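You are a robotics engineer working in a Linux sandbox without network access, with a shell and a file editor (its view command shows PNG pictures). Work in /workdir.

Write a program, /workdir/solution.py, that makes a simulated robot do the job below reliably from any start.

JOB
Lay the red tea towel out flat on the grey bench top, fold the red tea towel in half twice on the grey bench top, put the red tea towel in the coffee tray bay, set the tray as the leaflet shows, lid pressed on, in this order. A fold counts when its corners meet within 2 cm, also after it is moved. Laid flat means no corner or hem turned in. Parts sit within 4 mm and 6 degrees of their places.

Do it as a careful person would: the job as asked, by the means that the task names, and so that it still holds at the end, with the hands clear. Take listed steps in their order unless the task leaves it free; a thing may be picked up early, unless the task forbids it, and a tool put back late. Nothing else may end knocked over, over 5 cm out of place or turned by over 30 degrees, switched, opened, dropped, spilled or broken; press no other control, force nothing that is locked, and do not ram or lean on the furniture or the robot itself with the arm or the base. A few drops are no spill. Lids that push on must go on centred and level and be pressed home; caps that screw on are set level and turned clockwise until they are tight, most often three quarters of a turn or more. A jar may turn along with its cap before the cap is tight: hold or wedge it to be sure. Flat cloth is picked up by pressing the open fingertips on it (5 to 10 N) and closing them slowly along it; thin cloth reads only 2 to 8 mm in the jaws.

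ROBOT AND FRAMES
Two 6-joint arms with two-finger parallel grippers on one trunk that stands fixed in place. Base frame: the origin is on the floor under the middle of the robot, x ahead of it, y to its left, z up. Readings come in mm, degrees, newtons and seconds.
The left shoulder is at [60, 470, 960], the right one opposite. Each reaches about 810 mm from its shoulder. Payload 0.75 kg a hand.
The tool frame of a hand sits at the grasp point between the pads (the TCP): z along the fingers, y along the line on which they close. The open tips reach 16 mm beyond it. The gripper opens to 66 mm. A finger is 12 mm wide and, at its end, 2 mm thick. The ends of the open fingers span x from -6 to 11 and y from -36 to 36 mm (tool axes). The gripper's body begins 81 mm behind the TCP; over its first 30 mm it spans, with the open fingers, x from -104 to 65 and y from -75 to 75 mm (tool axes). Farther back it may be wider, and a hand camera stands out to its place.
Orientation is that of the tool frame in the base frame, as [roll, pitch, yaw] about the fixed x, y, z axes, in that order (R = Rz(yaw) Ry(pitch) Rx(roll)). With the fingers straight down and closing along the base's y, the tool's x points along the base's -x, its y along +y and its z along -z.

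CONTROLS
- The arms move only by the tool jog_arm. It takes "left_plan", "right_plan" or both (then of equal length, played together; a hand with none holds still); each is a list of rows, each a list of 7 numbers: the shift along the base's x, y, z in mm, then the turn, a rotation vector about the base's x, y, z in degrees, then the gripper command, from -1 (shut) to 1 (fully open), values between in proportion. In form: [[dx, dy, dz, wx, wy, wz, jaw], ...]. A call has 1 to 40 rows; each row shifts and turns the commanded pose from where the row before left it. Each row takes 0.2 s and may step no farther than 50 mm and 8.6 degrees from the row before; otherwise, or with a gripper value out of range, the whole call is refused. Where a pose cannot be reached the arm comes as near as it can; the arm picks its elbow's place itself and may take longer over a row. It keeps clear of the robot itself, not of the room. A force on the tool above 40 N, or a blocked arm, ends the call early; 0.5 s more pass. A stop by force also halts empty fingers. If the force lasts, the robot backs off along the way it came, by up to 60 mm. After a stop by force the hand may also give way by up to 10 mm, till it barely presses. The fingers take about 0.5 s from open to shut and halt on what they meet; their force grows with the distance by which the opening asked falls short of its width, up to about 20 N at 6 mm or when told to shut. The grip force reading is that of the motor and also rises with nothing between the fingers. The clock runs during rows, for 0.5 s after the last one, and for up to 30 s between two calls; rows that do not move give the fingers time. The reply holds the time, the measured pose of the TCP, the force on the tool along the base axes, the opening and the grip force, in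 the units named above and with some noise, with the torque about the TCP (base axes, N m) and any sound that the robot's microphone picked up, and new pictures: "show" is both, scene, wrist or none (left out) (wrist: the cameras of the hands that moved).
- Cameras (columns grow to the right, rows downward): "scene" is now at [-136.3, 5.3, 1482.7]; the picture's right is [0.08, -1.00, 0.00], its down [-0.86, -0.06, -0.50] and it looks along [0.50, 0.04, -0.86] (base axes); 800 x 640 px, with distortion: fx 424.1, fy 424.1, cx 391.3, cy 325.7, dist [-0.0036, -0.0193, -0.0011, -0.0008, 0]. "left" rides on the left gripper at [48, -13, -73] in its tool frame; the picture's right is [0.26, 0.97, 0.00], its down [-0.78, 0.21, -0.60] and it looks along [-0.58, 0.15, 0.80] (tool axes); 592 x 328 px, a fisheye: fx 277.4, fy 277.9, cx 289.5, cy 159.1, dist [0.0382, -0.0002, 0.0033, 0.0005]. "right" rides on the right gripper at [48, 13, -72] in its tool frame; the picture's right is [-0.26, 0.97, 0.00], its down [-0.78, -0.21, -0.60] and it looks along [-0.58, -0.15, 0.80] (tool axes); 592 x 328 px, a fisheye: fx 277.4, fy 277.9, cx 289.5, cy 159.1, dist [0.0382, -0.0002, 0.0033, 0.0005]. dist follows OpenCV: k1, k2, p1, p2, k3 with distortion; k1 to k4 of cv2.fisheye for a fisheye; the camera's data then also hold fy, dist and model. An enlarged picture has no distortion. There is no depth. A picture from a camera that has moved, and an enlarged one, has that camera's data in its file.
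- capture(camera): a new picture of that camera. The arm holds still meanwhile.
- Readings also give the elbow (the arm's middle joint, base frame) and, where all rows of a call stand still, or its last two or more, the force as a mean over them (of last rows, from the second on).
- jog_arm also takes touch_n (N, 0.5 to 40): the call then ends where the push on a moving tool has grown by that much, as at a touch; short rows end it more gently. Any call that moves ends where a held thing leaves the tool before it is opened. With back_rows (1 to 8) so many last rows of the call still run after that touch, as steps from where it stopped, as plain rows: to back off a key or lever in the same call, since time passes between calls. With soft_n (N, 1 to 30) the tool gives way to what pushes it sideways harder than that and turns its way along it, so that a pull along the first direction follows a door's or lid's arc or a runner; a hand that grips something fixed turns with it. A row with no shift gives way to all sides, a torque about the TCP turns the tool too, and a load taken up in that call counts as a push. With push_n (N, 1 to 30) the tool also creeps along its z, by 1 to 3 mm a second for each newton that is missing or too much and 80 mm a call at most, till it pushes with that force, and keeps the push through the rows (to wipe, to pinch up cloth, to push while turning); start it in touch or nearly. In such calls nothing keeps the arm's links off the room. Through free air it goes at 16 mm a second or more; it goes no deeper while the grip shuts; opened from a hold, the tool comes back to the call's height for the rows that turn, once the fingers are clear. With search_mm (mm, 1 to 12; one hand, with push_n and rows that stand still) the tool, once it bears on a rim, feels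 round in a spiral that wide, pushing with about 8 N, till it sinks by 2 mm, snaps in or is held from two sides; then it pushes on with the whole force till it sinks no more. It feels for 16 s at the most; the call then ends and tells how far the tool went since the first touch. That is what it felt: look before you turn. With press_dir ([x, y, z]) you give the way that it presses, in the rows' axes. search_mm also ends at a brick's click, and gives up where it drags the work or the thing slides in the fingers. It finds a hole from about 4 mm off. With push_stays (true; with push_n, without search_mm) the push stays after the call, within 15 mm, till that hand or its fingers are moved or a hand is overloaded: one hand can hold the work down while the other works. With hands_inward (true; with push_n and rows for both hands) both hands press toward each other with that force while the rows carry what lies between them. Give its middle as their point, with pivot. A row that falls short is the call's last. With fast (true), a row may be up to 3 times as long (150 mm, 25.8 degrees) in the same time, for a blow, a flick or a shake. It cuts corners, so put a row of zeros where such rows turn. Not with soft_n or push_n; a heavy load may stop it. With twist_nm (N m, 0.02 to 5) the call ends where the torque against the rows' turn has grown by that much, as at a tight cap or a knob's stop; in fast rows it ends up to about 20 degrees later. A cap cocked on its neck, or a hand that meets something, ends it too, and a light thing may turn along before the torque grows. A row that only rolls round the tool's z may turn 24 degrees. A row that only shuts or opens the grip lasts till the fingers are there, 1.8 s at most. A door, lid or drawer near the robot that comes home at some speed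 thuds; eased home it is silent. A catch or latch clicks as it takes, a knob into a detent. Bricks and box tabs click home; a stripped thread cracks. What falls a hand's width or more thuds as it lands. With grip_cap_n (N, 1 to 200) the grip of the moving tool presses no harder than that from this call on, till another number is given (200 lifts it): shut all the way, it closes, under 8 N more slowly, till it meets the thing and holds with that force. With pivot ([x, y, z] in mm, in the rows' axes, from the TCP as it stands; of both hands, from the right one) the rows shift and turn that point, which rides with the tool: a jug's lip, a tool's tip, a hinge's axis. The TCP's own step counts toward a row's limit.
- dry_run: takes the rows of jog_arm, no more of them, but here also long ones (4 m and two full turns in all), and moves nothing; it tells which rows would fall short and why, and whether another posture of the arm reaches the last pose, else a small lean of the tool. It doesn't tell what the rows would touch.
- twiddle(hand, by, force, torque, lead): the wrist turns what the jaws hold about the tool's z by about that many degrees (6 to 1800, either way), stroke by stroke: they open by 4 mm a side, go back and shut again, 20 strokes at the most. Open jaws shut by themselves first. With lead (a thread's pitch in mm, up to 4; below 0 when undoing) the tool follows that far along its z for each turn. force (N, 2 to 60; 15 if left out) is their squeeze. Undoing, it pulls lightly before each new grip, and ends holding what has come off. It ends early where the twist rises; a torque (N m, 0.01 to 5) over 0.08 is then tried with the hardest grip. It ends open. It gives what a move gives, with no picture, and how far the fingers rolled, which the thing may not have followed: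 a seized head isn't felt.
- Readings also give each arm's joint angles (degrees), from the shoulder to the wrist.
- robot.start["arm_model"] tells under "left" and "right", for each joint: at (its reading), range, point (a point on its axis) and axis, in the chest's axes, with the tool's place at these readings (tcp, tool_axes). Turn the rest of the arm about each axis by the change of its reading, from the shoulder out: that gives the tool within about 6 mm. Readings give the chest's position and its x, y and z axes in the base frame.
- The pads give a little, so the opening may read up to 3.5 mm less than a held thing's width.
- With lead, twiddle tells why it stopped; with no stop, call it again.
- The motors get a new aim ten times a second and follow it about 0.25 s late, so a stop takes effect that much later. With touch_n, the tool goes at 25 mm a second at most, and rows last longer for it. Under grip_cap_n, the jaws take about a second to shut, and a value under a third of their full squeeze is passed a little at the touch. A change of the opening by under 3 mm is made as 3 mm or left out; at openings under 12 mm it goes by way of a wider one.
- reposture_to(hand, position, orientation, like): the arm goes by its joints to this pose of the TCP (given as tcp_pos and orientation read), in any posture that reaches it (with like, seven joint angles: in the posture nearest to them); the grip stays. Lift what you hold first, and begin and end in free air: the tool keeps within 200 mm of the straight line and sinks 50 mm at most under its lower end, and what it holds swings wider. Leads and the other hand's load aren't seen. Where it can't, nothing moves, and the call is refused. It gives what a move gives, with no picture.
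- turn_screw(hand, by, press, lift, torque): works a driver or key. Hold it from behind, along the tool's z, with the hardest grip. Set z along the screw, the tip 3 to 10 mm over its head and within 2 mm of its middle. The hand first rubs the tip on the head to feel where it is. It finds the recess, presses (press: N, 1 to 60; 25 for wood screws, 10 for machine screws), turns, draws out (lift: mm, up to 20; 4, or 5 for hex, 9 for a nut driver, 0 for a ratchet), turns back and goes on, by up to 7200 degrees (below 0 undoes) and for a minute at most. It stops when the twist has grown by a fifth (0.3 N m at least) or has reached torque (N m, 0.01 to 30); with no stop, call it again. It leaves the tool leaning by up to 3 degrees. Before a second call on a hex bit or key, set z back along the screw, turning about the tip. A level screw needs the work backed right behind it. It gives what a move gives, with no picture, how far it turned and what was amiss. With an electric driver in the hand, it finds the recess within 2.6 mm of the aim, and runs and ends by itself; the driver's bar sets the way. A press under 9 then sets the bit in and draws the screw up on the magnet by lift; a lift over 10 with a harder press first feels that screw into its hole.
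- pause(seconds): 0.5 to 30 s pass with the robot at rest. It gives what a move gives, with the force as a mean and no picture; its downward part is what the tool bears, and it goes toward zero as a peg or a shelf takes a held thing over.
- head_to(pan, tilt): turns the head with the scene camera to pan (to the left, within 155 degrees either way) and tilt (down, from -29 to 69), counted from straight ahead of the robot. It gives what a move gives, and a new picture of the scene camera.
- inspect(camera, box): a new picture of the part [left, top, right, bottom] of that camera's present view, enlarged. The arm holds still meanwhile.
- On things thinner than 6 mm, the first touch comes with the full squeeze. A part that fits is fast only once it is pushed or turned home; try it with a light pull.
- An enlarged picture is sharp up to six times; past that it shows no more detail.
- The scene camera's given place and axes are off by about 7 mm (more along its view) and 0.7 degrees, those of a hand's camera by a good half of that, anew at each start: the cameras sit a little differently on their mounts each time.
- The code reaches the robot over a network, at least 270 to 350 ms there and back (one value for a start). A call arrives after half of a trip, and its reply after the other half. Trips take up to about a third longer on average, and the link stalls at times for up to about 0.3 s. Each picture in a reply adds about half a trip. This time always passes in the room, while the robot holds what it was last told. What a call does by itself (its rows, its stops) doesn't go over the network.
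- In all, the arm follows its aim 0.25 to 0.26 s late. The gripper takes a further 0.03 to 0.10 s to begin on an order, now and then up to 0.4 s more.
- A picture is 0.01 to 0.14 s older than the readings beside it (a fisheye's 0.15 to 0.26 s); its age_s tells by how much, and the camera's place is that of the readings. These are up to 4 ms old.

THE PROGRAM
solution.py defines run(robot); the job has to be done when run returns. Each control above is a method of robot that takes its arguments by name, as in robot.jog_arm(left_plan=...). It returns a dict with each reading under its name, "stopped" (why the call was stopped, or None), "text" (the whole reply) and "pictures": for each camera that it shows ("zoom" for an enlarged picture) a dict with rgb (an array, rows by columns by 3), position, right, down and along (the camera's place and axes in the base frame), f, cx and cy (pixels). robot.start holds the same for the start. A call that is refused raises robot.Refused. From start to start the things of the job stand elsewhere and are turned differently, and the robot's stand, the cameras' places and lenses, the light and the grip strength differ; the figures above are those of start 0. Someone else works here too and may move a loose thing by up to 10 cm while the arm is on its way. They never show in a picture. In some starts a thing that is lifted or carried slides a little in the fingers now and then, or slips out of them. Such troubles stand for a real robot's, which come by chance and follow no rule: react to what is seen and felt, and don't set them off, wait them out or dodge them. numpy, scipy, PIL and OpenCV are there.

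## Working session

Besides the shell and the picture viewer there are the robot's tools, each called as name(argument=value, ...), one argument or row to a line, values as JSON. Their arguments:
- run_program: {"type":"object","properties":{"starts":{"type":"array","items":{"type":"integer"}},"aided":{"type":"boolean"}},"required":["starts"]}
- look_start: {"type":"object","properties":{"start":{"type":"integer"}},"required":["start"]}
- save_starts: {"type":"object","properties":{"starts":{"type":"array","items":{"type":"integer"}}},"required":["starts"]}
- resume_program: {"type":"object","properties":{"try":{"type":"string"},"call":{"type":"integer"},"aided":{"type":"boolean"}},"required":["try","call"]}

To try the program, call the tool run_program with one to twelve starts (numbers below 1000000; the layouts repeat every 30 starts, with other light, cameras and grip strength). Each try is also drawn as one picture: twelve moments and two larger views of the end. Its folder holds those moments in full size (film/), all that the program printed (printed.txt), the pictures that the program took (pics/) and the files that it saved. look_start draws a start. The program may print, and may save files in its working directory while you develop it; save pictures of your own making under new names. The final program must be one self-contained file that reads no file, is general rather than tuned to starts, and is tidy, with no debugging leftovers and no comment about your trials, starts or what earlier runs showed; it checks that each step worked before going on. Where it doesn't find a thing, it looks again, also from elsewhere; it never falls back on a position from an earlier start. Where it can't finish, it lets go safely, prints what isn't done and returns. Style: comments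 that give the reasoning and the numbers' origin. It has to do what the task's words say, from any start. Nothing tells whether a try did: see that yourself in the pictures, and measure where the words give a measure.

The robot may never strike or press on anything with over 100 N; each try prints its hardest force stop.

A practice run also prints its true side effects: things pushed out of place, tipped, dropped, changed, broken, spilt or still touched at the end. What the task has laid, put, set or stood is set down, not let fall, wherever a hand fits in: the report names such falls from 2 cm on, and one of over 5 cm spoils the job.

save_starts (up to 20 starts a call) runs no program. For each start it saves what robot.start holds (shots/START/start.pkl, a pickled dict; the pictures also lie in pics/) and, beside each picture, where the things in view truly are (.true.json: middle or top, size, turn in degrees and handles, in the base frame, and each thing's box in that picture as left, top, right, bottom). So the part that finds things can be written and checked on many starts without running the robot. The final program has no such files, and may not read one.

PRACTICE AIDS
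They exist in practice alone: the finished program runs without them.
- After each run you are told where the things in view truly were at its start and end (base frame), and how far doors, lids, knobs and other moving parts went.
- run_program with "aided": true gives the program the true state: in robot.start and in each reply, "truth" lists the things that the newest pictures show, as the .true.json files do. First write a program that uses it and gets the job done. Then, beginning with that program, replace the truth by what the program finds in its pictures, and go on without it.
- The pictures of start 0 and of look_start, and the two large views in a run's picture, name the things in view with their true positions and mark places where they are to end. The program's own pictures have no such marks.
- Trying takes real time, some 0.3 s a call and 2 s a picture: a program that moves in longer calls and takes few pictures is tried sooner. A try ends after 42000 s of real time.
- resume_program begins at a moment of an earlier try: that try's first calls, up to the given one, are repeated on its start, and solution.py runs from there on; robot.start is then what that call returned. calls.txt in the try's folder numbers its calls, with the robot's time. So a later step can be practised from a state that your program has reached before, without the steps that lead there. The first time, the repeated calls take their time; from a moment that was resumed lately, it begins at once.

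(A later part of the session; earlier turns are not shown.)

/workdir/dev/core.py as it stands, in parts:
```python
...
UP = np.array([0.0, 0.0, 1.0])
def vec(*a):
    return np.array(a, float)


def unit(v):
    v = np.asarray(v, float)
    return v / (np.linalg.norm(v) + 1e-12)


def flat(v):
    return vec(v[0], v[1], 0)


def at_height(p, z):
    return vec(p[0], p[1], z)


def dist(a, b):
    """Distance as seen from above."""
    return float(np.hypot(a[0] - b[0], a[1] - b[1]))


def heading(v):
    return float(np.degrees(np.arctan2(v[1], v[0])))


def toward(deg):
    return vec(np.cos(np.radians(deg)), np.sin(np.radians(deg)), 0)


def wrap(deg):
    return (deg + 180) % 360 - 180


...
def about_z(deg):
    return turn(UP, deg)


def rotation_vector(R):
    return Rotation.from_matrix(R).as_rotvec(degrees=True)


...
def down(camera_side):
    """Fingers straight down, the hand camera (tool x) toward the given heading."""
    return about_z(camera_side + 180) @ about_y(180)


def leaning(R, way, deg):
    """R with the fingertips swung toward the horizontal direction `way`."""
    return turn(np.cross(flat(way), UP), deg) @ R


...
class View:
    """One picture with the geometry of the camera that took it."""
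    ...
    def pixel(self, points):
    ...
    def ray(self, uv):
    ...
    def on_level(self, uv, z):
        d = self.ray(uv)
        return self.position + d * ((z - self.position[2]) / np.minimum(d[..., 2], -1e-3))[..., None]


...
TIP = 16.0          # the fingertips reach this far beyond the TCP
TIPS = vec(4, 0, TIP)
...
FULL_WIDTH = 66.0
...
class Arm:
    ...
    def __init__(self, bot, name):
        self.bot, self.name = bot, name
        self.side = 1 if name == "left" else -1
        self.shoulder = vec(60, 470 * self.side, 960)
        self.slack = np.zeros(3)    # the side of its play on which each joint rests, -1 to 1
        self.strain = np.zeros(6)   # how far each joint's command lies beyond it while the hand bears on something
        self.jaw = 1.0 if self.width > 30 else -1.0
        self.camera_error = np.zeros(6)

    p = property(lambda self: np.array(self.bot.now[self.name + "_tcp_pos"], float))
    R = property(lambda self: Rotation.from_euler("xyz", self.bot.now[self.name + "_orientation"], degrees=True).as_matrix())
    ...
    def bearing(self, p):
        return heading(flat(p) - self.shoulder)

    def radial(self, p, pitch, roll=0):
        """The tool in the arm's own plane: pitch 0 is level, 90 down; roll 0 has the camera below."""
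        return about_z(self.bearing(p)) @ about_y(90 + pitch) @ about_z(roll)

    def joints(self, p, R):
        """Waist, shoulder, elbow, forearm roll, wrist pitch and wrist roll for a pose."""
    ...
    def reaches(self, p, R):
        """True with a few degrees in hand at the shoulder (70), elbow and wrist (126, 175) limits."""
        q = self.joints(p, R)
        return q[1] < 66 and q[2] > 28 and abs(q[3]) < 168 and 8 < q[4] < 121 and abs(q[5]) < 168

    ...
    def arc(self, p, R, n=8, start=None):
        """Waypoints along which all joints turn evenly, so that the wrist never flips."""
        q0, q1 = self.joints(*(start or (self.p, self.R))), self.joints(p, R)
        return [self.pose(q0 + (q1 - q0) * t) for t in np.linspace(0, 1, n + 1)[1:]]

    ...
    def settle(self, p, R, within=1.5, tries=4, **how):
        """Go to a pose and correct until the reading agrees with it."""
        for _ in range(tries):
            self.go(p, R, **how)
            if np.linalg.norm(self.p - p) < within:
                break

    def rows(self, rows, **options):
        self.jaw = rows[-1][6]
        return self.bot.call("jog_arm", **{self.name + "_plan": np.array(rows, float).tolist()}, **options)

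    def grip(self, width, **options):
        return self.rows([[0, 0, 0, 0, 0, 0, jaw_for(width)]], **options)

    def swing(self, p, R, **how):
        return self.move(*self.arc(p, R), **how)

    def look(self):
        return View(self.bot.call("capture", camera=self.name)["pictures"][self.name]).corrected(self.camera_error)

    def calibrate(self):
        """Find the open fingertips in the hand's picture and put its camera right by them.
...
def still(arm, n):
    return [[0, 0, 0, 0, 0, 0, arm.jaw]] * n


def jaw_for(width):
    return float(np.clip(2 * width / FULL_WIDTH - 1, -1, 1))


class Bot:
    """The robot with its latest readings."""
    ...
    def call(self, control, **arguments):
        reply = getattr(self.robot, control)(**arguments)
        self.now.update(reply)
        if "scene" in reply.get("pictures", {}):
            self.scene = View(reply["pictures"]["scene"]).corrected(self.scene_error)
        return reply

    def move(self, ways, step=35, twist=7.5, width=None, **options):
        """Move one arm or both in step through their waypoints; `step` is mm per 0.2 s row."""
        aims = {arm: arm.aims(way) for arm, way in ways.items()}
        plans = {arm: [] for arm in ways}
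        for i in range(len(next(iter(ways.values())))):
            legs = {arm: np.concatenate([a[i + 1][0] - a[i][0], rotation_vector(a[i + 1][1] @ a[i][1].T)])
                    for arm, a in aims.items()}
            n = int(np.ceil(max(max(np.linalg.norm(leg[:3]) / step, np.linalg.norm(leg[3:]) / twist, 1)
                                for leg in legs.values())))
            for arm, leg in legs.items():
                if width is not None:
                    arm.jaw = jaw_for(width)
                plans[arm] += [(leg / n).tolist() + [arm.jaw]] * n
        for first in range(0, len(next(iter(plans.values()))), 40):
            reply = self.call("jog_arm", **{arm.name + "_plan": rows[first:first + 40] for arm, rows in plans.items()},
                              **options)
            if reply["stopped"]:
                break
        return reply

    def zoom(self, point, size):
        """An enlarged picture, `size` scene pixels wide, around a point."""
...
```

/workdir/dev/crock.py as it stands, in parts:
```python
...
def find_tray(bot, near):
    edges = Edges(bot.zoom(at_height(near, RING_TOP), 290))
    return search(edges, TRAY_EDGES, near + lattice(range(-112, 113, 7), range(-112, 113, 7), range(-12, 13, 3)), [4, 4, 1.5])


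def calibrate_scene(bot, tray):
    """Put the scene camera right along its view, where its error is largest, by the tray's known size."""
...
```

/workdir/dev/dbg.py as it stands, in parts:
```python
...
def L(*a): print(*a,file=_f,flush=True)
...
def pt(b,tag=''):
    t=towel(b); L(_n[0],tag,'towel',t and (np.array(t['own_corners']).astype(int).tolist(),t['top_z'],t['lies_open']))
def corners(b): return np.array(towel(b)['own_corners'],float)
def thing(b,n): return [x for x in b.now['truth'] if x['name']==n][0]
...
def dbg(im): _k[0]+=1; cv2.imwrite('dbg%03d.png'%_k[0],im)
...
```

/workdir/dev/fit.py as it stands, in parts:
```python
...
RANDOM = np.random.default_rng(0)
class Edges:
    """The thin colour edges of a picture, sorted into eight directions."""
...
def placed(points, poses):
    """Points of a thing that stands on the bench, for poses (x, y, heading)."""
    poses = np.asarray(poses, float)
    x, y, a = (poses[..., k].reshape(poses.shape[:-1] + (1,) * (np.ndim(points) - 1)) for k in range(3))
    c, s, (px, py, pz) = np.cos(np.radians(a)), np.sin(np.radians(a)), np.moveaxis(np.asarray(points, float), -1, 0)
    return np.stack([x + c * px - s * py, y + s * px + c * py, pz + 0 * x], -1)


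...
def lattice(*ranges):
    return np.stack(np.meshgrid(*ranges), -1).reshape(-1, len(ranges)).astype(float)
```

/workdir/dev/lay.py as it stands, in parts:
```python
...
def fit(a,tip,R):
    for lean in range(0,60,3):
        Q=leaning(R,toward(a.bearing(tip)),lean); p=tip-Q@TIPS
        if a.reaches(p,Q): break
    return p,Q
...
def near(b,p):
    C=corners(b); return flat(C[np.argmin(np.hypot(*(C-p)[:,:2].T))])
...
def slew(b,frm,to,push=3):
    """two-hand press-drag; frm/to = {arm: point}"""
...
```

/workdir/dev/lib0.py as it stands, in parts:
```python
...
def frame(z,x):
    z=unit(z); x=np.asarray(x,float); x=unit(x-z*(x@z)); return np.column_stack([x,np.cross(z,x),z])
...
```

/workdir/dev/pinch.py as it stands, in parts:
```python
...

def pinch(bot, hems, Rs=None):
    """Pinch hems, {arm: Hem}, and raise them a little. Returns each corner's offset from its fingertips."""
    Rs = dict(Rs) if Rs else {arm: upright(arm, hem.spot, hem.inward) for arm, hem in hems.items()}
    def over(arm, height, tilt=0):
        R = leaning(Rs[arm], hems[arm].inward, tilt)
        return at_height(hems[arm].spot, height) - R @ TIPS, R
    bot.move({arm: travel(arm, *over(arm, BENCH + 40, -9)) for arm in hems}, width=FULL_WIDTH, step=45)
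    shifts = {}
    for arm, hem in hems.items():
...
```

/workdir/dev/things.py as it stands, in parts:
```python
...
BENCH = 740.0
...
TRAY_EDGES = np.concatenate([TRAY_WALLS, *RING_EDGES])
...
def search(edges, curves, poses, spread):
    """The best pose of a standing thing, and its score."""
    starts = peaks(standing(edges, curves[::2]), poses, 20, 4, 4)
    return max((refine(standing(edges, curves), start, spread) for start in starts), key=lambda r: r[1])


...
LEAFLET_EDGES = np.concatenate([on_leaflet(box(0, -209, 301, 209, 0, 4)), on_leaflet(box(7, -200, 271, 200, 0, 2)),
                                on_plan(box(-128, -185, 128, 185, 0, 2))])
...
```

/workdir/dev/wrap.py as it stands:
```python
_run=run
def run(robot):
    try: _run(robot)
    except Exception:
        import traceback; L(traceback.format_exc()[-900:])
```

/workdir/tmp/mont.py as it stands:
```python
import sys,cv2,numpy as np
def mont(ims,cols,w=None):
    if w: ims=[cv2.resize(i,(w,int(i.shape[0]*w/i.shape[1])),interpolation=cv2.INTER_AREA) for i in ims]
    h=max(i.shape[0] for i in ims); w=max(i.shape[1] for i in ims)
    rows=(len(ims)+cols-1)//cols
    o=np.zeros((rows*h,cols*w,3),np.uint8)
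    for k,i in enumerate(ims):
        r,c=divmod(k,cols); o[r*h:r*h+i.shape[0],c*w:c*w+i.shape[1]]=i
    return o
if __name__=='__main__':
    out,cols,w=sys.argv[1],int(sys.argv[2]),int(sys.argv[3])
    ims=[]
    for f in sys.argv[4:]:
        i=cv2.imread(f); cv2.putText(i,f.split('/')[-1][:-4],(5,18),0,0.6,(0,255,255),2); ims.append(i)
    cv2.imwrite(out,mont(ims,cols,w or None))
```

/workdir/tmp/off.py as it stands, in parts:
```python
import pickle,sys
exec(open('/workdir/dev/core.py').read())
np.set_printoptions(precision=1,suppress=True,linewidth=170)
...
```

View /workdir/tmp/m.png

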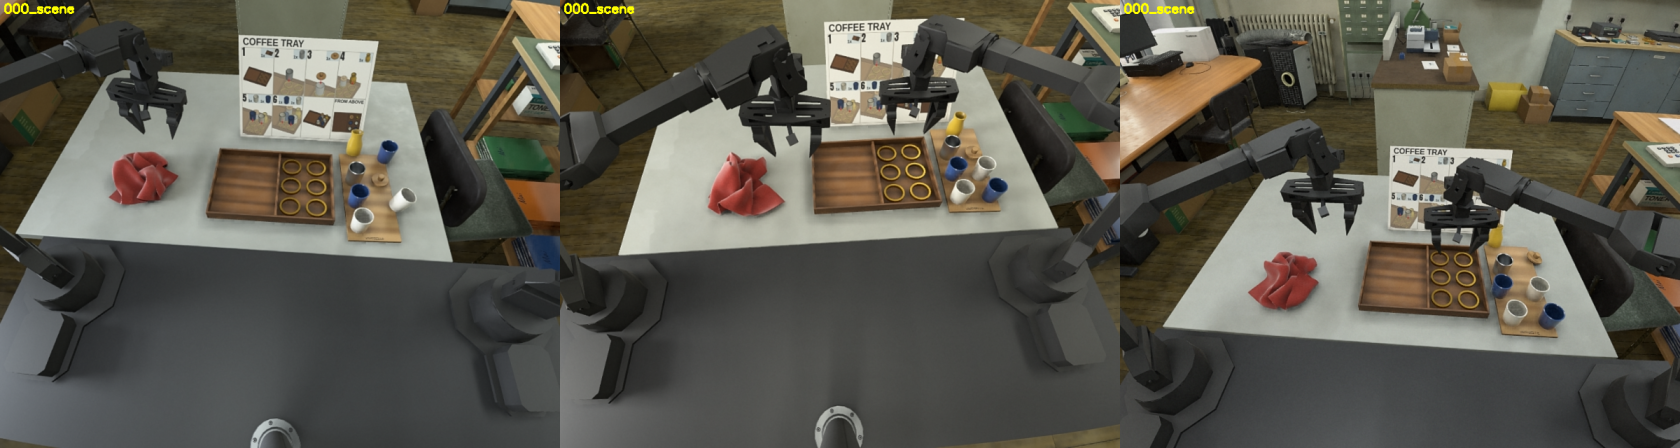

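```bash
cd /workdir && cat > dev/see.py <<'EOF'
# ---------------------------------------------------------------------------
# Seeing the towel
# ---------------------------------------------------------------------------

# The towel's size when it lies flat, measured in the head's picture.
LENGTH, WIDTH = 394.0, 290.0


class Undone(Exception):
    """A step did not come out as it should."""


def red(view):
    """Red cloth: green and blue both far under red and close to each other, unlike wood."""
    r, g, b = np.moveaxis(cv2.GaussianBlur(view.rgb, (0, 0), 0.8).astype(np.float32) + 4, -1, 0)
    mask = (r - g > 0.17 * r) & (np.abs(g - b) < 0.33 * (r - g)) & (r > 35)
    return cv2.morphologyEx(mask.astype(np.uint8), cv2.MORPH_OPEN, np.ones((3, 3), np.uint8))


def votes(view):
    """1 on cloth, -1 on bare bench, 0 where the dark fingers hide which it is."""
    cloth, light = red(view), view.rgb.max(2)
    bare = (light > 0.4 * np.percentile(light, 90)) & (cloth == 0)
    return cloth.astype(np.float32) - cv2.erode(bare.astype(np.uint8), np.ones((3, 3), np.uint8))


def sample(view, image, points):
    uv = view.pixel(points).astype(np.float32)
    return cv2.remap(image, uv[..., 0], uv[..., 1], cv2.INTER_LINEAR)


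def grid(origin, u, v, rows, columns):
    """Points a millimetre apart, so many to either side of an origin along two directions."""
    a, b = np.mgrid[-rows:rows + 1, -columns:columns + 1]
    return origin + a[..., None] * u + b[..., None] * v


def outlines(mask, least=150):
    """Outlines of the patches of a mask, the largest first."""
    found = cv2.findContours(mask, cv2.RETR_EXTERNAL, cv2.CHAIN_APPROX_NONE)[0]
    return [c[:, 0].astype(float) for c in sorted(found, key=cv2.contourArea, reverse=True)
            if cv2.contourArea(c) >= least]


def meet(origins, rays):
    """The point nearest to some rays, and by how much the farthest of them misses it."""
    across = [np.eye(3) - np.outer(d, d) for d in rays]
    point = np.linalg.solve(sum(across), sum(A @ o for A, o in zip(across, origins)))
    return point, max(np.linalg.norm(A @ (point - o)) for A, o in zip(across, origins))


def hanging_outline(view, plumb):
    """The outline of the hanging towel, on the upright plane through `plumb` that faces the camera."""
    facing = unit(flat(plumb - view.position))
    for outline in outlines(red(view)):
        d = view.ray(outline)
        points = view.position + d * ((plumb - view.position) @ facing / np.maximum(d @ facing, 0.05))[:, None]
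        if np.hypot(*(points - plumb)[:, :2].T).min() < 90:
            return points
    raise Undone("the hanging towel is not in sight")


def lowest(points):
    return points[points[:, 2] < points[:, 2].min() + 1].mean(0)


class Corner:
    """A vertex of the towel's outline with the directions of the two edges that leave it."""

    def __init__(self, ring, i):
        self.tip, self.legs, middles = ring[i], [], []
        for way in (1, -1):
            leg = ring[(i + way * np.arange(5, 28)) % len(ring)]
            along = np.linalg.svd(leg - leg.mean(0))[2][0]
            self.legs.append(along * np.sign(along @ (leg[-1] - leg[0])))
            middles.append(leg.mean(0))
        self.angle = float(np.degrees(np.arccos(np.clip(self.legs[0] @ self.legs[1], -1, 1))))
        self.point = meet(middles, self.legs)[0] if 40 < self.angle < 140 else self.tip
        self.blunt = dist(self.point, self.tip)


class Spread:
    """The towel as it lies on the bench: its outline, a point every 2 mm, and the corners of that."""

    def __init__(self, view):
        self.view = view
        patches = [view.on_level(outline, BENCH + 2) for outline in outlines(red(view))]
        patches = [p for p in patches if (abs(np.median(p, 0)[:2] - (480, 100)) < (330, 700)).all()]
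        if not patches:
            raise Undone("the towel is not in sight on the bench")
        outline = ndimage.gaussian_filter1d(patches[0], 1.5, axis=0, mode="wrap")
        run = np.concatenate([[0], np.cumsum(np.linalg.norm(np.diff(outline, axis=0), axis=1))])
        ring = np.column_stack([np.interp(np.arange(0, run[-1], 2), run, outline[:, k]) for k in range(3)])
        area = cv2.contourArea(ring[:, :2].astype(np.float32), oriented=True)
        self.ring, self.area = ring if area > 0 else ring[::-1], abs(area)
        back, on = self.ring - np.roll(self.ring, 12, 0), np.roll(self.ring, -12, 0) - self.ring
        bend = np.degrees(np.arctan2(np.cross(back, on)[:, 2], (back * on).sum(1)))
        sharpest = (bend == ndimage.maximum_filter1d(bend, 25, mode="wrap")) & (bend > 35)
        self.corners = [Corner(self.ring, i) for i in np.flatnonzero(sharpest)]

    def depth(self, point):
        """How far a point lies inside the outline."""
        return cv2.pointPolygonTest(self.ring[:, :2].astype(np.float32), (float(point[0]), float(point[1])), True)

    def quad(self, ahead=0):
        """The corners near left, near right, far left and far right, looking along a heading."""
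        if len(self.corners) < 4:
            raise Undone("the towel does not show four corners")
        return [max(self.corners, key=lambda c: c.point @ toward(ahead + off)) for off in (135, -135, 45, -45)]


class Hem:
    """Where to pinch a hem: `along` mm from its corner, the inner finger `depth` mm onto the cloth."""

    def __init__(self, corner, leg, other_leg, along=22, depth=24):
        self.corner, self.leg, self.other_leg = flat(corner), unit(flat(leg)), unit(flat(other_leg))
        self.inward = np.cross(UP, self.leg) * np.sign(np.cross(UP, self.leg) @ self.other_leg)
        self.along, self.depth = along, depth
        self.width = depth + 13

    spot = property(lambda self: self.corner + self.along * self.leg + (self.depth - self.width / 2) * self.inward)

    def align(self, view, reach, level=lambda p: BENCH + 2):
        """Move the corner to where a picture shows it; `level` gives the bench's height in that camera's frame."""
        wedge = grid(self.corner, self.leg, self.other_leg, 80, 80)
        off = grid(np.zeros(2), vec(1, 0), vec(0, 1), 80, 80)
        seen = sample(view, votes(view), wedge + np.multiply.outer(level(wedge), UP))
        gain = seen[::-1, ::-1].cumsum(0).cumsum(1)[::-1, ::-1] - 0.1 * (off * off).sum(-1)
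        best = np.unravel_index(np.argmax(np.where(abs(off).max(-1) <= reach, gain, -np.inf)), gain.shape)
        shift, self.corner = wedge[best] - self.corner, wedge[best]
        return shift


class Patch(Hem):
    """Where to pinch with both fingers on the cloth, which needs no aim."""

    def __init__(self, spot, closing):
        super().__init__(spot, np.cross(UP, closing), closing, 0, 30)
        self.width = 60

    def align(self, view, reach, level=None):
        return np.zeros(3)
EOF
cat > dev/cloth.py <<'EOF'
# ---------------------------------------------------------------------------
# Handling cloth
# ---------------------------------------------------------------------------

PRESS = dict(push_n=6, press_dir=[0, 0, -1])
AHEAD = vec(1, 0, 0)


def holding(arm):
    """Empty jaws shut to 0.0 mm, one layer of cloth reads 1.4."""
    return arm.jaw < -0.9 and arm.width > 0.8


def keep(*arms):
    if not all(map(holding, arms)):
        raise Undone("the towel left the fingers")


def travel(arm, p, R, height=880):
    """A way to a pose: straight up to a height that clears everything on the bench, across, and down."""
    start = at_height(arm.p, max(arm.p[2], height)), arm.R
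    return [start, *arm.arc(at_height(p, max(p[2], height)), R, start=start), (p, R)]


def reaching(arm, tips, R):
    """The pose with the fingertips at a point, swung outward from R only as far as the reach demands."""
    for lean in range(0, 60, 3):
        Q = leaning(R, toward(arm.bearing(tips)), lean)
        if arm.reaches(tips - Q @ TIPS, Q):
            break
    return tips - Q @ TIPS, Q


def upright(arm, spot, closing, tilts=(-9, 6), side=None):
    """Fingers closing along a level direction, leaning about it only as far as the reach demands."""
    if side is None:
        side = max(heading(closing) + vec(90, -90), key=lambda side: abs(wrap(side - arm.bearing(spot))))
    outward = toward(side) * np.sign(toward(side) @ (spot - arm.shoulder))
    for lean in range(0, 46, 3):
        R = leaning(down(side), outward, lean)
        if all(arm.reaches(at_height(spot, BENCH - 4) - TIP * R[:, 2], leaning(R, closing, tilt)) for tilt in tilts):
            return R
    raise Undone("it lies out of reach")


def park(bot, *arms):
    """Take hands to the sides, out of the head's view."""
    spots = {arm: vec(300, 660 * arm.side, 1040) for arm in arms}
    bot.move({arm: travel(arm, p, down(arm.bearing(p) - 90 * arm.side * np.sign(-arm.side * arm.joints(arm.p, arm.R)[5] or 1)), 900)
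              for arm, p in spots.items()}, step=48, twist=8.4)


def pinch(bot, hems, Rs=None, thick=0.2, bias=0.0):
    """Pinch the cloth, {arm: Hem}, and raise it a little. Returns how each hand's frame lies in the head's."""
    Rs = dict(Rs or {arm: upright(arm, hem.spot, hem.inward) for arm, hem in hems.items()})

    def over(arm, height, tilt=0):
        R = leaning(Rs[arm], hems[arm].inward, tilt)
        return at_height(hems[arm].spot, height) - R @ TIPS, R
    bot.move({arm: travel(arm, *over(arm, BENCH + 45, -9)) for arm in hems}, width=FULL_WIDTH, step=45)
    shifts, touch, plans = {}, {}, {}
    for arm, hem in hems.items():
        arm.calibrate()
        shifts[arm] = hem.align(arm.look(), 32)
    for arm, hem in hems.items():
        # The hand's true lean is off by some degrees, and a finger that hovers catches nothing. So it lands
        # on its inner finger and rolls over until the torque tells that the outer one bears too.
        arm.move(over(arm, BENCH + 25, -9), over(arm, BENCH + 13, -9), step=12, width=hem.width + 6)
        arm.rows(still(arm, 6), **PRESS)
        arm.rows([[0, 0, 0, *(0.8 * np.cross(hem.inward, UP)), arm.jaw]] * 23, twist_nm=0.15, **PRESS)
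        lv=rotation_vector(arm.R@Rs[arm].T)@np.cross(hem.inward,UP)
        Rs[arm], touch[arm] = arm.R, arm.tips[2]; L('    ',arm.name[0],'shift',shifts[arm][:2],'level %.1f z %.0f'%(lv,touch[arm]))
        arm.move((arm.p + 20 * UP, None), over(arm, touch[arm] + 14), step=12, width=hem.width)
    for arm, hem in hems.items():
        slope = Rs[arm][2, 1] * flat(Rs[arm][:, 1])
        f=hem.align(arm.look(), 25, lambda p: touch[arm] + (p - arm.tips) @ slope)
        arm.settle(*over(arm, touch[arm] + 6), step=8); L('    ',arm.name[0],'fine',f[:2],'off',arm.p-over(arm,touch[arm]+6)[0])
        # Closing, the hand follows so that the inner finger keeps its place, and rolls to keep the outer one down.
        widths = np.append(np.linspace(arm.width, 12, 7), [0, 0, 0])
        rolls = np.diff(np.degrees(thick / np.maximum(widths, 14))) + bias * (np.arange(9) == 0)
        plans[arm] = still(arm, 8) + [[*(less / 2 * hem.inward), *(roll * np.cross(hem.inward, UP)), jaw_for(width)]
                                      for less, roll, width in zip(-np.diff(widths), rolls, widths[1:])]
    bot.rows(plans, **PRESS); w=[a.width for a in hems]
    bot.move({arm: [(arm.p + 40 * UP, None)] for arm in hems}, step=8); L(_n[0],'  pinched',w,[(a.width,bot.now[a.name+'_grasp_force']) for a in hems])
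    keep(*hems)
    return shifts


class Pair:
    """Both hands on one edge of the towel, moved as one."""

    def __init__(self, bot, span, Rs):
        """`Rs` are the hands' orientations for when the edge runs from right to left."""
        self.bot, self.span, self.Rs, self.arms = bot, span, Rs, (bot.left, bot.right)

    def pose(self, arm, tips, ahead, lean):
        return reaching(arm, tips, leaning(about_z(ahead) @ self.Rs[arm], toward(ahead), lean))

    def go(self, *way, **how):
        """Waypoints are (the middle between the fingertips, the heading square to the edge, the lean along it)."""
        self.bot.move({arm: [self.pose(arm, middle + arm.side * self.span / 2 * toward(ahead + 90), ahead, lean)
                             for middle, ahead, lean in way] for arm in self.arms}, **how)
        keep(*self.arms)


def comb_out(bot, arms, way, length):
    """Open just enough to let the cloth run, and stroke its edge flat in leaving."""
    bot.move({arm: [(arm.p, None)] for arm in arms}, width=16)
    bot.call("pause", seconds=0.5)
    bot.move({arm: [reaching(arm, arm.tips + step, arm.R) for step in
                    (0.45 * length * way - 6 * UP, length * way - 8 * UP, length * way + 30 * UP)] for arm in arms}, step=8)


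def hold_pose(arm):
    p = vec(350, 30 * arm.side, 1480)
    return p, arm.radial(p, -15)


def catch_pose(arm, p):
    return about_z(-20 * arm.side) @ arm.radial(p, -25, 180)


def wait_pose(arm):
    p = at_height(arm.shoulder + 420 * toward(-38 * arm.side), 1150)
    return p, catch_pose(arm, p)


def catch(bot, arm, holder):
    """Take the lowest corner of the hanging towel. Returns how far below the holder it hung, or 0."""
    plumb = holder.p
    bot.call("pause", seconds=1)
    keep(holder)
    tip = at_height(plumb, np.clip(lowest(hanging_outline(bot.zoom(at_height(plumb, 1150), 400), plumb))[2], 985, 1300))
    R = catch_pose(arm, tip)
    ahead = unit(flat(R[:, 2]))
    across = np.cross(UP, ahead)
    origins, rays = [], []
    for side in (-1, 1):
        arm.go(tip - 105 * ahead + 55 * side * across, R, width=FULL_WIDTH)
        view = arm.look()
        origins.append(view.position)
        rays.append(unit(lowest(hanging_outline(view, tip)) - view.position))
    seen, miss = meet(origins, rays); z0=tip[2]
    tip = seen if np.linalg.norm(seen - tip) < 150 else tip
    arm.go(tip - 50 * ahead - 22 * UP, R)
    points = hanging_outline(arm.look(), tip)
    low = lowest(points)
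    band = np.append(points[(np.abs(points[:, 2] - low[2] - 22) < 3) & (np.hypot(*(points - low)[:, :2].T) < 70)] @ across, low @ across)
    grasp = low + across * ((band.min() + band.max()) / 2 - low @ across) + 20 * UP - 4 * ahead
    arm.move((grasp - 45 * UP - 30 * ahead, R), (grasp - 45 * UP, R), (grasp - 15 * UP, R), step=20)
    arm.go(grasp, R, step=8)
    arm.grip(0); arm.look(); C=corners(bot); L(_n[0],'  catch',arm.name[0],'z0 %.0f'%z0,tip,'miss %.1f band %.0f len %.0f w %.1f'%(miss,np.ptp(band),plumb[2]-tip[2],arm.width),'true d',np.sort(np.linalg.norm(C-holder.p,axis=1)).round(),np.linalg.norm(C-arm.p,axis=1).min().round())
    if holding(arm):
        return plumb[2] - tip[2]
    arm.grip(FULL_WIDTH)
    arm.go(tip - 105 * ahead - 30 * UP, R)
    return 0


def hand_over(bot, holder, taker):
    """The holder lets go, beside the other hand so that the towel falls clear of it."""
    high, low = vec(360, 110 * holder.side, 1300), vec(360, 110 * taker.side, 1200)
    bot.move({holder: holder.arc(high, holder.radial(high, 30)), taker: taker.arc(low, taker.radial(low, 35, 60 * taker.side))})
    holder.grip(FULL_WIDTH)
    holder.go(holder.p - 90 * toward(holder.bearing(high)))
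    p = vec(380, 60 * taker.side, 1320)
    taker.swing(p, taker.radial(p, 20))
EOF
cat > dev/spread.py <<'EOF'
# ---------------------------------------------------------------------------
# The work place
# ---------------------------------------------------------------------------

class Site:
    """The tray, the leaflet, and the patch of bench where the towel is worked.

    Both hands reach the bench only where the tray stands, so the tray goes to the left for that time."""

    def __init__(self, bot):
        self.bot = bot
        park(bot, bot.left, bot.right)
        bot.call("head_to", pan=-5, tilt=50)
        edges = Edges(bot.scene)
        tray, merit = search(edges, TRAY_EDGES, lattice(range(330, 560, 8), range(-250, 150, 8), range(-8, 9, 4)), [5, 5, 2])
        self.home = self.tray = calibrate_scene(bot, tray)
        bot.call("head_to", pan=8, tilt=47)
        self.leaflet, merit = search(Edges(bot.scene), LEAFLET_EDGES, self.home * (1, 1, 0)
                                     + lattice(range(130, 330, 8), range(-220, 60, 8), range(-12, 13, 3)), [5, 5, 2])
        x, y, _ = self.home
        self.edge = x - 150 - self.bench_beyond(vec(x - 150, y + 100, BENCH), -AHEAD)
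        self.aside = y + np.clip(self.bench_beyond(vec(x + 170, y + 300, BENCH), toward(90)) + 120, 400, 545)
        # The near hem lies where the hands clear the platform, and the far one keeps off the leaflet's foot.
        self.near = max(self.edge + 25, min(290, self.leaflet[0] - 50 - WIDTH))
        self.middle = float(np.clip(0, y + 35, self.aside - 185 - LENGTH / 2 - 30))
        L('site',self.home,self.leaflet,'%.2f edge %.0f aside %.0f near %.0f middle %.0f'%(merit,self.edge,self.aside-y,self.near,self.middle))

    def bench_beyond(self, start, way):
        """How far the pale bench top shows from a point on it in a direction."""
        view = self.bot.scene
        band = grid(start + 300 * way, way, np.cross(UP, way), 300, 60)
        light = np.percentile(sample(view, view.rgb.min(2).astype(np.float32), band), 80, axis=1)
        return float(np.count_nonzero(light > 0.62 * np.percentile(light[:200], 90)))

    def towel(self):
        """The towel as the head sees it: first anywhere on the bench, then enlarged."""
        self.bot.call("capture", camera="scene")
        ring = Spread(self.bot.scene).ring
        pixels = self.bot.scene.pixel(ring)
        return Spread(self.bot.zoom((ring.min(0) + ring.max(0)) / 2, (np.ptp(pixels, axis=0) * (1, 1.25)).max() + 60))

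    def pull_tray(self, arm, wall, y):
        """Draw the tray along by the left (1) or the right (-1) wall until its middle is at y. Pushed, it would slew."""
        start = at_height(placed(vec(0, 182.5 * wall, 0), self.tray), 757)
        end = vec(self.home[0], y + 182.5 * wall, 759)
        def pose(tips):
            R = upright(arm, tips, toward(90), [0], 180)
            return tips - R @ TIPS, R
        arm.move(*travel(arm, *pose(start + 45 * UP)), width=56, step=45)
        arm.settle(*pose(start + 25 * UP), within=3, tries=2)
        arm.go(*pose(start), step=12)
        arm.grip(0); w=arm.width
        if arm.width > 3:
            arm.move(*[pose(tips) for tips in np.linspace(start, end, 7)[1:]], step=20)
            self.tray = vec(self.home[0], arm.tips[1] - 182.5 * wall, 0)
        arm.grip(24)
        arm.go(arm.p + 45 * UP, step=15); L(_n[0],'  tray w',w,self.tray)

    def see_tray(self):
        self.bot.call("head_to", pan=8 + 25 * (self.tray[1] > 200), tilt=47)
        self.tray, m = find_tray(self.bot, self.tray); L('   tray seen',self.tray,'%.2f'%m)

    def clear(self):
        """Take the tray aside."""
        for _ in range(4):
            if self.tray[1] > self.aside - 35:
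                return
            self.pull_tray(self.bot.left, 1, self.aside)
            park(self.bot, self.bot.left)
            self.see_tray()
            self.bot.call("head_to", pan=8, tilt=47)
        raise Undone("the tray would not slide aside")


# ---------------------------------------------------------------------------
# Laying the towel out
# ---------------------------------------------------------------------------

def pick_up(bot, site):
    """Pinch the towel wherever it lies and lift it clear. Returns the hand that holds it."""
    for attempt in range(6):
        heap = site.towel()
        spots = heap.ring.mean(0) + RANDOM.normal(0, 25 + 10 * attempt, (30, 3)) * (1, 1, 0)
        spot = max(spots, key=lambda p: min(heap.depth(p), 45) - 0.2 * dist(p, (400, p[1])))
        arm = bot.left if spot[1] > -40 else bot.right
        try:
            pinch(bot, {arm: Patch(spot, toward(arm.bearing(spot) + 90 + (0, 35, -35)[attempt % 3]))})
            arm.go(at_height(arm.p, 1080), step=25)
            p = vec(350, np.clip(spot[1], -280, 280), 1350)
            arm.swing(p, arm.radial(p, 10), step=30)
            keep(arm)
            return arm
        except Undone:
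            arm.grip(FULL_WIDTH)
            park(bot, arm)
    raise Undone("the towel could not be picked up")


def take_diagonal(bot, site, holder):
    """Get two opposite corners into the hands. What hangs lowest is a corner, and from there the opposite one."""
    for attempt in range(9):
        taker = bot.right if holder is bot.left else bot.left
        if holder is bot.right:
            site.clear()
        if not attempt or taker.p[2] < 1100 or dist(taker.p, wait_pose(taker)[0]) > 1:
            taker.swing(*wait_pose(taker), step=45, width=FULL_WIDTH)
        holder.swing(*hold_pose(holder), step=25)
        length = catch(bot, taker, holder)
        if length > 0.9 * np.hypot(LENGTH, WIDTH) and holder is bot.right:
            return length
        if length:
            hand_over(bot, holder, taker)
            holder = taker
    raise Undone("two opposite corners could not be caught")


def lay_triangle(bot, site, length):
    """Stretch the diagonal and lay it down, both halves trailing. The right hand keeps its corner."""
    left, right = arms = bot.left, bot.right
    y = max(site.middle, site.home[1] + 75)
    x = max(site.near, 290)
    ways = {arm: vec(350, y + 130 * arm.side, 1200) for arm in arms}
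    bot.move({arm: arm.arc(p, arm.radial(p, 25, -125 * arm.side)) for arm, p in ways.items()}, step=25)
    pair = Pair(bot, 320, {arm: down(-90 * arm.side) for arm in arms})
    bot.move({arm: arm.arc(*pair.pose(arm, vec(x + 30, y + 160 * arm.side, 1085), 0, 25)) for arm in arms}, step=25)
    pair.span = 466
    pair.go((vec(x + 30, y, 1085), 0, 25), step=12); bot.zoom(vec(x+30,y,980),400); pt(bot,'stretched')
    pair.go(*[(vec(x + dx, y, BENCH + z), 0, 25) for dx, z in ((0, 250), (20, 205), (115, 115), (235, 35), (255, 28))], step=20)
    left.grip(40)
    left.move((left.p + vec(0, 30, 10), None), (left.p + vec(0, 30, 100), None))
    park(bot, left)


def take_long_hem(bot, site):
    """Of the triangle's two tips, the left one shares a long hem with the corner in the right hand."""
    left, right = bot.left, bot.right
    for attempt in range(3):
        tips = [c for c in site.towel().corners if c.angle < 135 and c.point[0] < right.tips[0] - 130
                and 0.8 * LENGTH < dist(c.point, right.tips) < 1.1 * LENGTH]
        if not tips:
            raise Undone("the towel does not lie as a triangle")
        tip = min(tips, key=lambda c: c.point[0] + abs(c.angle - 90))
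        hem = Hem(tip.point, *sorted(tip.legs, key=lambda leg: leg[1])); L(_n[0],'  apex',tip.point,'ang %.0f blunt %.0f d %.0f'%(tip.angle,tip.blunt,dist(tip.point,right.tips)),near(bot,tip.point)-flat(tip.point))
        try:
            pinch(bot, {left: hem})
            return Pair(bot, LENGTH - hem.along - 8, {left: down(90), right: down(90)})
        except Undone:
            left.grip(FULL_WIDTH)
            park(bot, left)
    raise Undone("the triangle's tip could not be pinched")


def lay_sheet(bot, site, pair):
    """Hang the towel from its long hem and draw it down onto the bench, away from the robot.

    The way starts shallow, which bends the bottom hem back before it bears weight and could tuck under."""
    hang, span = WIDTH - 24, pair.span
    def at(x, z, lean=15):
        return vec(site.near + x, site.middle, BENCH + z), 0, lean
    pair.span = span - 25
    pair.go(at(60, hang + 70), step=25)
    pair.span = span
    pair.go(at(-20, hang + 50), step=15); bot.zoom(vec(site.near-20,site.middle,920),400); pt(bot,'hanging')
    pair.go(at(-63, hang + 30), at(-63, hang + 14), step=12)
    bot.call("pause", seconds=1)
    pair.go(at(40, hang - 32), at(hang - 22, 30, 10), at(hang - 4, 20, 10), step=15); bot.zoom(vec(430,site.middle,740),300); pt(bot,'down')
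    comb_out(bot, pair.arms, AHEAD, 36)
    park(bot, *pair.arms)


def flaws(sheet):
    """By how many mm the outline falls short of a flat towel's, at its worst corner or side."""
    a, b, c, d = corners = sheet.quad()
    sides = [LENGTH - dist(a.point, b.point), LENGTH - dist(c.point, d.point), WIDTH - dist(a.point, c.point), WIDTH - dist(b.point, d.point)]
    L('   sides short',np.array(sides),'blunt',np.array([k.blunt for k in corners]),'ang',np.array([k.angle for k in corners]).round(),'area %.3f'%(sheet.area/LENGTH/WIDTH),len(sheet.corners))
    return max(*sides, *[1.5 * k.blunt for k in corners], 200 * (1 - sheet.area / LENGTH / WIDTH))


def take_near_hem(bot, sheet, ahead=0):
    """Pinch the near edge at both of its corners."""
    a, b, _, _ = sheet.quad(ahead)
    hems = {arm: Hem(c.point, *sorted(c.legs, key=lambda leg: leg @ toward(ahead))) for arm, c in ((bot.left, a), (bot.right, b))}
    shifts = pinch(bot, hems)
    return Pair(bot, dist(a.point, b.point) - 46, {arm: down(90 * arm.side) for arm in hems}), shifts
EOF
python3 - <<'EOF'
s=open('/workdir/dev/core.py').read()
s=s.replace('''    def rows(self, rows, **options):
        self.jaw = rows[-1][6]
        return self.bot.call("jog_arm", **{self.name + "_plan": np.array(rows, float).tolist()}, **options)
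''','''    def rows(self, rows, **options):
        return self.bot.rows({self: rows}, **options)
''')
s=s.replace('''    def move(self, ways, step=35''','''    def rows(self, plans, **options):
        for arm, rows in plans.items():
            arm.jaw = rows[-1][6]
        return self.call("jog_arm", **{arm.name + "_plan": np.array(rows, float).tolist() for arm, rows in plans.items()},
                         **options)

    def move(self, ways, step=35''')
s=s.replace('''            reply = self.call("jog_arm", **{arm.name + "_plan": rows[first:first + 40] for arm, rows in plans.items()},
                              **options)
''','''            reply = self.rows({arm: rows[first:first + 40] for arm, rows in plans.items()}, **options)
''')
s=s.replace('''        self.camera_error = np.zeros(6)
        view = self.look()
        light''','''        view = View(self.bot.call("capture", camera=self.name)["pictures"][self.name])
        light''')
open('/workdir/dev/core.py','w').write(s)
s=open('/workdir/dev/cloth.py').read()
i=s.index('    spots = {arm: vec(300, 660'); j=s.index('def pinch(')
s=s[:i]+'''    ways = {}
    for arm in arms:
        p = vec(300, 680 * arm.side, 1040)
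        ways[arm] = travel(arm, p, arm.radial(p, 90, np.clip(arm.joints(arm.p, arm.R)[5], -90, 90)), 900)
    bot.move(ways, step=48, twist=8.4)


'''+s[j:]
open('/workdir/dev/cloth.py','w').write(s)
s=open('/workdir/dev/dbg.py').read()
s=s.replace("def corners(b): return np.array(towel(b)['own_corners'],float)","def corners(b): return np.array(towel(b)['own_corners'],float) if towel(b) else np.zeros((4,3))\ndef near(b,p):\n    C=corners(b); return flat(C[np.argmin(np.hypot(*(C-p)[:,:2].T))])")
s=s.replace("L(_n[0],tag,'towel',t and (np.array(t['own_corners']).astype(int).tolist(),t['top_z'],t['lies_open']))","L(_n[0],tag,'t=%.0f'%b.now['clock'],t and ' '.join('%d,%d,%d'%(c[0],c[1],c[2]-740) for c in t['own_corners'])+' top %d open %.2f'%(t['top_z']-740,t['lies_open']))")
open('/workdir/dev/dbg.py','w').write(s)
EOF
cat > bt.sh <<'EOF'
cd /workdir; ./b.sh dev/core.py dev/fit.py dev/things.py dev/see.py dev/cloth.py dev/spread.py $(ls dev/fold.py 2>/dev/null) dev/crock.py dev/dbg.py dev/${1:-e1}.py dev/wrap.py
EOF
chmod +x bt.sh
cat > dev/e1.py <<'EOF'
def run(robot):
    b=Bot(robot); site=Site(b)
    holder=pick_up(b,site); L(_n[0],'picked',b.now['clock'])
    length=take_diagonal(b,site,holder); L(_n[0],'diagonal',b.now['clock'])
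    lay_triangle(b,site,length)
    pair=take_long_hem(b,site); L(_n[0],'long hem')
    lay_sheet(b,site,pair)
    s=site.towel(); pt(b,'SHEET'); L('flaws %.0f'%flaws(s))
EOF
./bt.sh
```

```text
built
```

run_program(
  starts=[1],
  aided=true,
)

```text
start 1: the program ran to its end; ended at 290 s after 176 calls; force stops 0; side effects: ct towel is still touched; picture: runs/084_start1/film.png
truly, at the start (base frame, mm): red tea towel middle [506.0, 326.0, 760.0], its own corners [[509.0, 397.0, 745.0], [605.0, 336.0, 757.0], [520.0, 271.0, 787.0], [401.0, 370.0, 741.0]], 27% lying open; grey bench top top [675.0, 10.0, 740.0], turned -90.0 degrees; coffee tray bay top [495.0, -17.0, 745.0], turned -90.0 degrees; espresso cup middle [366.0, -399.0, 777.0], turned -55.0 degrees; espresso cup middle [449.0, -348.0, 777.0], turned -90.0 degrees; espresso cup middle [624.0, -481.0, 774.0], turned -118.0 degrees; espresso cup middle [449.0, -432.0, 777.0], turned -90.0 degrees; sugar pot middle [522.0, -352.0, 779.0], turned 76.0 degrees; milk flask middle [631.0, -339.0, 786.0], turned -46.0 degrees; sugar pot lid middle [533.0, -432.0, 762.0], turned -90.0 degrees; coffee tray middle [495.0, -100.0, 755.0], turned -90.0 degrees; crockery board middle [485.0, -390.0, 744.0], turned -90.0 degrees
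truly, at the end (base frame, mm): red tea towel middle [381.0, -9.0, 1250.0], its own corners [[347.0, -13.0, 1135.0], [363.0, -30.0, 1502.0], [349.0, -47.0, 1212.0], [417.0, -45.0, 1025.0]], 14% lying open; grey bench top top [675.0, 10.0, 740.0], turned -90.0 degrees; espresso cup middle [366.0, -399.0, 777.0], turned -55.0 degrees; espresso cup middle [449.0, -348.0, 777.0], turned -90.0 degrees; espresso cup middle [624.0, -481.0, 774.0], turned -118.0 degrees; espresso cup middle [449.0, -432.0, 777.0], turned -90.0 degrees; sugar pot middle [522.0, -352.0, 779.0], turned 76.0 degrees; milk flask middle [631.0, -339.0, 786.0], turned -46.0 degrees; sugar pot lid middle [533.0, -432.0, 762.0], turned -90.0 degrees; coffee tray middle [493.0, 433.0, 755.0], turned -92.0 degrees
truly, parts that move: brown carton back bottom flap turns from 90 (shut) to 0 (open) degrees: 0 at the start, 0 to 0 on the way, 0 at the end; brown carton left bottom flap turns from 90 (shut) to 0 (open) degrees: 0 at the start, 0 to 0 on the way, 0 at the end; brown carton front bottom flap turns from 90 (shut) to 0 (open) degrees: 0 at the start, 0 to 0 on the way, 0 at the end
```

```bash
cd /workdir && cat runs/084_start1/log.txt | cut -c1-200; python3 tmp/mont.py tmp/m.png 4 400 $(ls runs/084_start1/pics/*{left,right}.png | sort | sed -n 5,20p)
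```

```text
scene [ 489.3 -104.4   -0.5   -4.6] 0.72
site [ 489.3 -104.4   -0.5] [ 710.8 -186.7   -1.7] 0.46 edge 268 aside 545 near 293 middle 0
   STOP 12 stopped in row 15 (left hand): the torque grew by the amount asked; the commanded pose is now the me
     l shift [0. 0.] level 0.8 z 742
     l fine [0. 0.] off [-0.1  0.8  0.7]
17   pinched [2.2] [(2.2, 32.2)]
19 picked 43.3
33   catch r z0 1195 [ 395.8  -38.6 1173. ] miss 14.4 band 55 len 306 w 1.9 true d [ 76. 184. 248. 324.] 19.0
44   tray w 5.9 [489.3 433.2   0. ]
   tray seen [492.1 427.   -2.7] 0.65
62   catch l z0 1086 [ 396.3  -92.7 1032.7] miss 27.5 band 58 len 445 w 0.0 true d [ 26. 269. 345. 454.] 42.0
78   catch l z0 1082 [ 393.4   48.2 1062.8] miss 10.2 band 48 len 416 w 0.0 true d [ 25. 268. 345. 459.] 104.0
94   catch l z0 1083 [ 392.2   49.5 1063.1] miss 10.8 band 49 len 417 w 0.0 true d [ 26. 268. 345. 460.] 105.0
110   catch l z0 1083 [ 393.5   51.6 1064.6] miss 11.5 band 49 len 415 w 0.0 true d [ 26. 269. 346. 460.] 106.0
126   catch l z0 1084 [ 394.    52.2 1064.1] miss 10.4 band 48 len 415 w 0.0 true d [ 25. 268. 345. 460.] 106.0
142   catch l z0 1084 [ 393.5   54.4 1065.5] miss 11.0 band 48 len 414 w 0.0 true d [ 25. 268. 345. 459.] 111.0
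158   catch l z0 1081 [ 395.5   53.4 1061.5] miss 11.5 band 48 len 415 w 0.0 true d [ 26. 269. 346. 460.] 107.0
174   catch l z0 1082 [ 395.3   52.3 1063.3] miss 10.8 band 48 len 414 w 0.0 true d [ 26. 269. 345. 461.] 109.0
Traceback (most recent call last):
  File "solution.py", line 1491, in run
    try: _run(robot)
         ~~~~^^^^^^^
  File "solution.py", line 1484, in run
    length=take_diagonal(b,site,holder); L(_n[0],'diagonal',b.now['clock'])
  File "solution.py", line 1059, in take_diagonal
    raise Undone("two opposite corners could not be caught")
<run_path>.Undone: two opposite corners could not be caught
```

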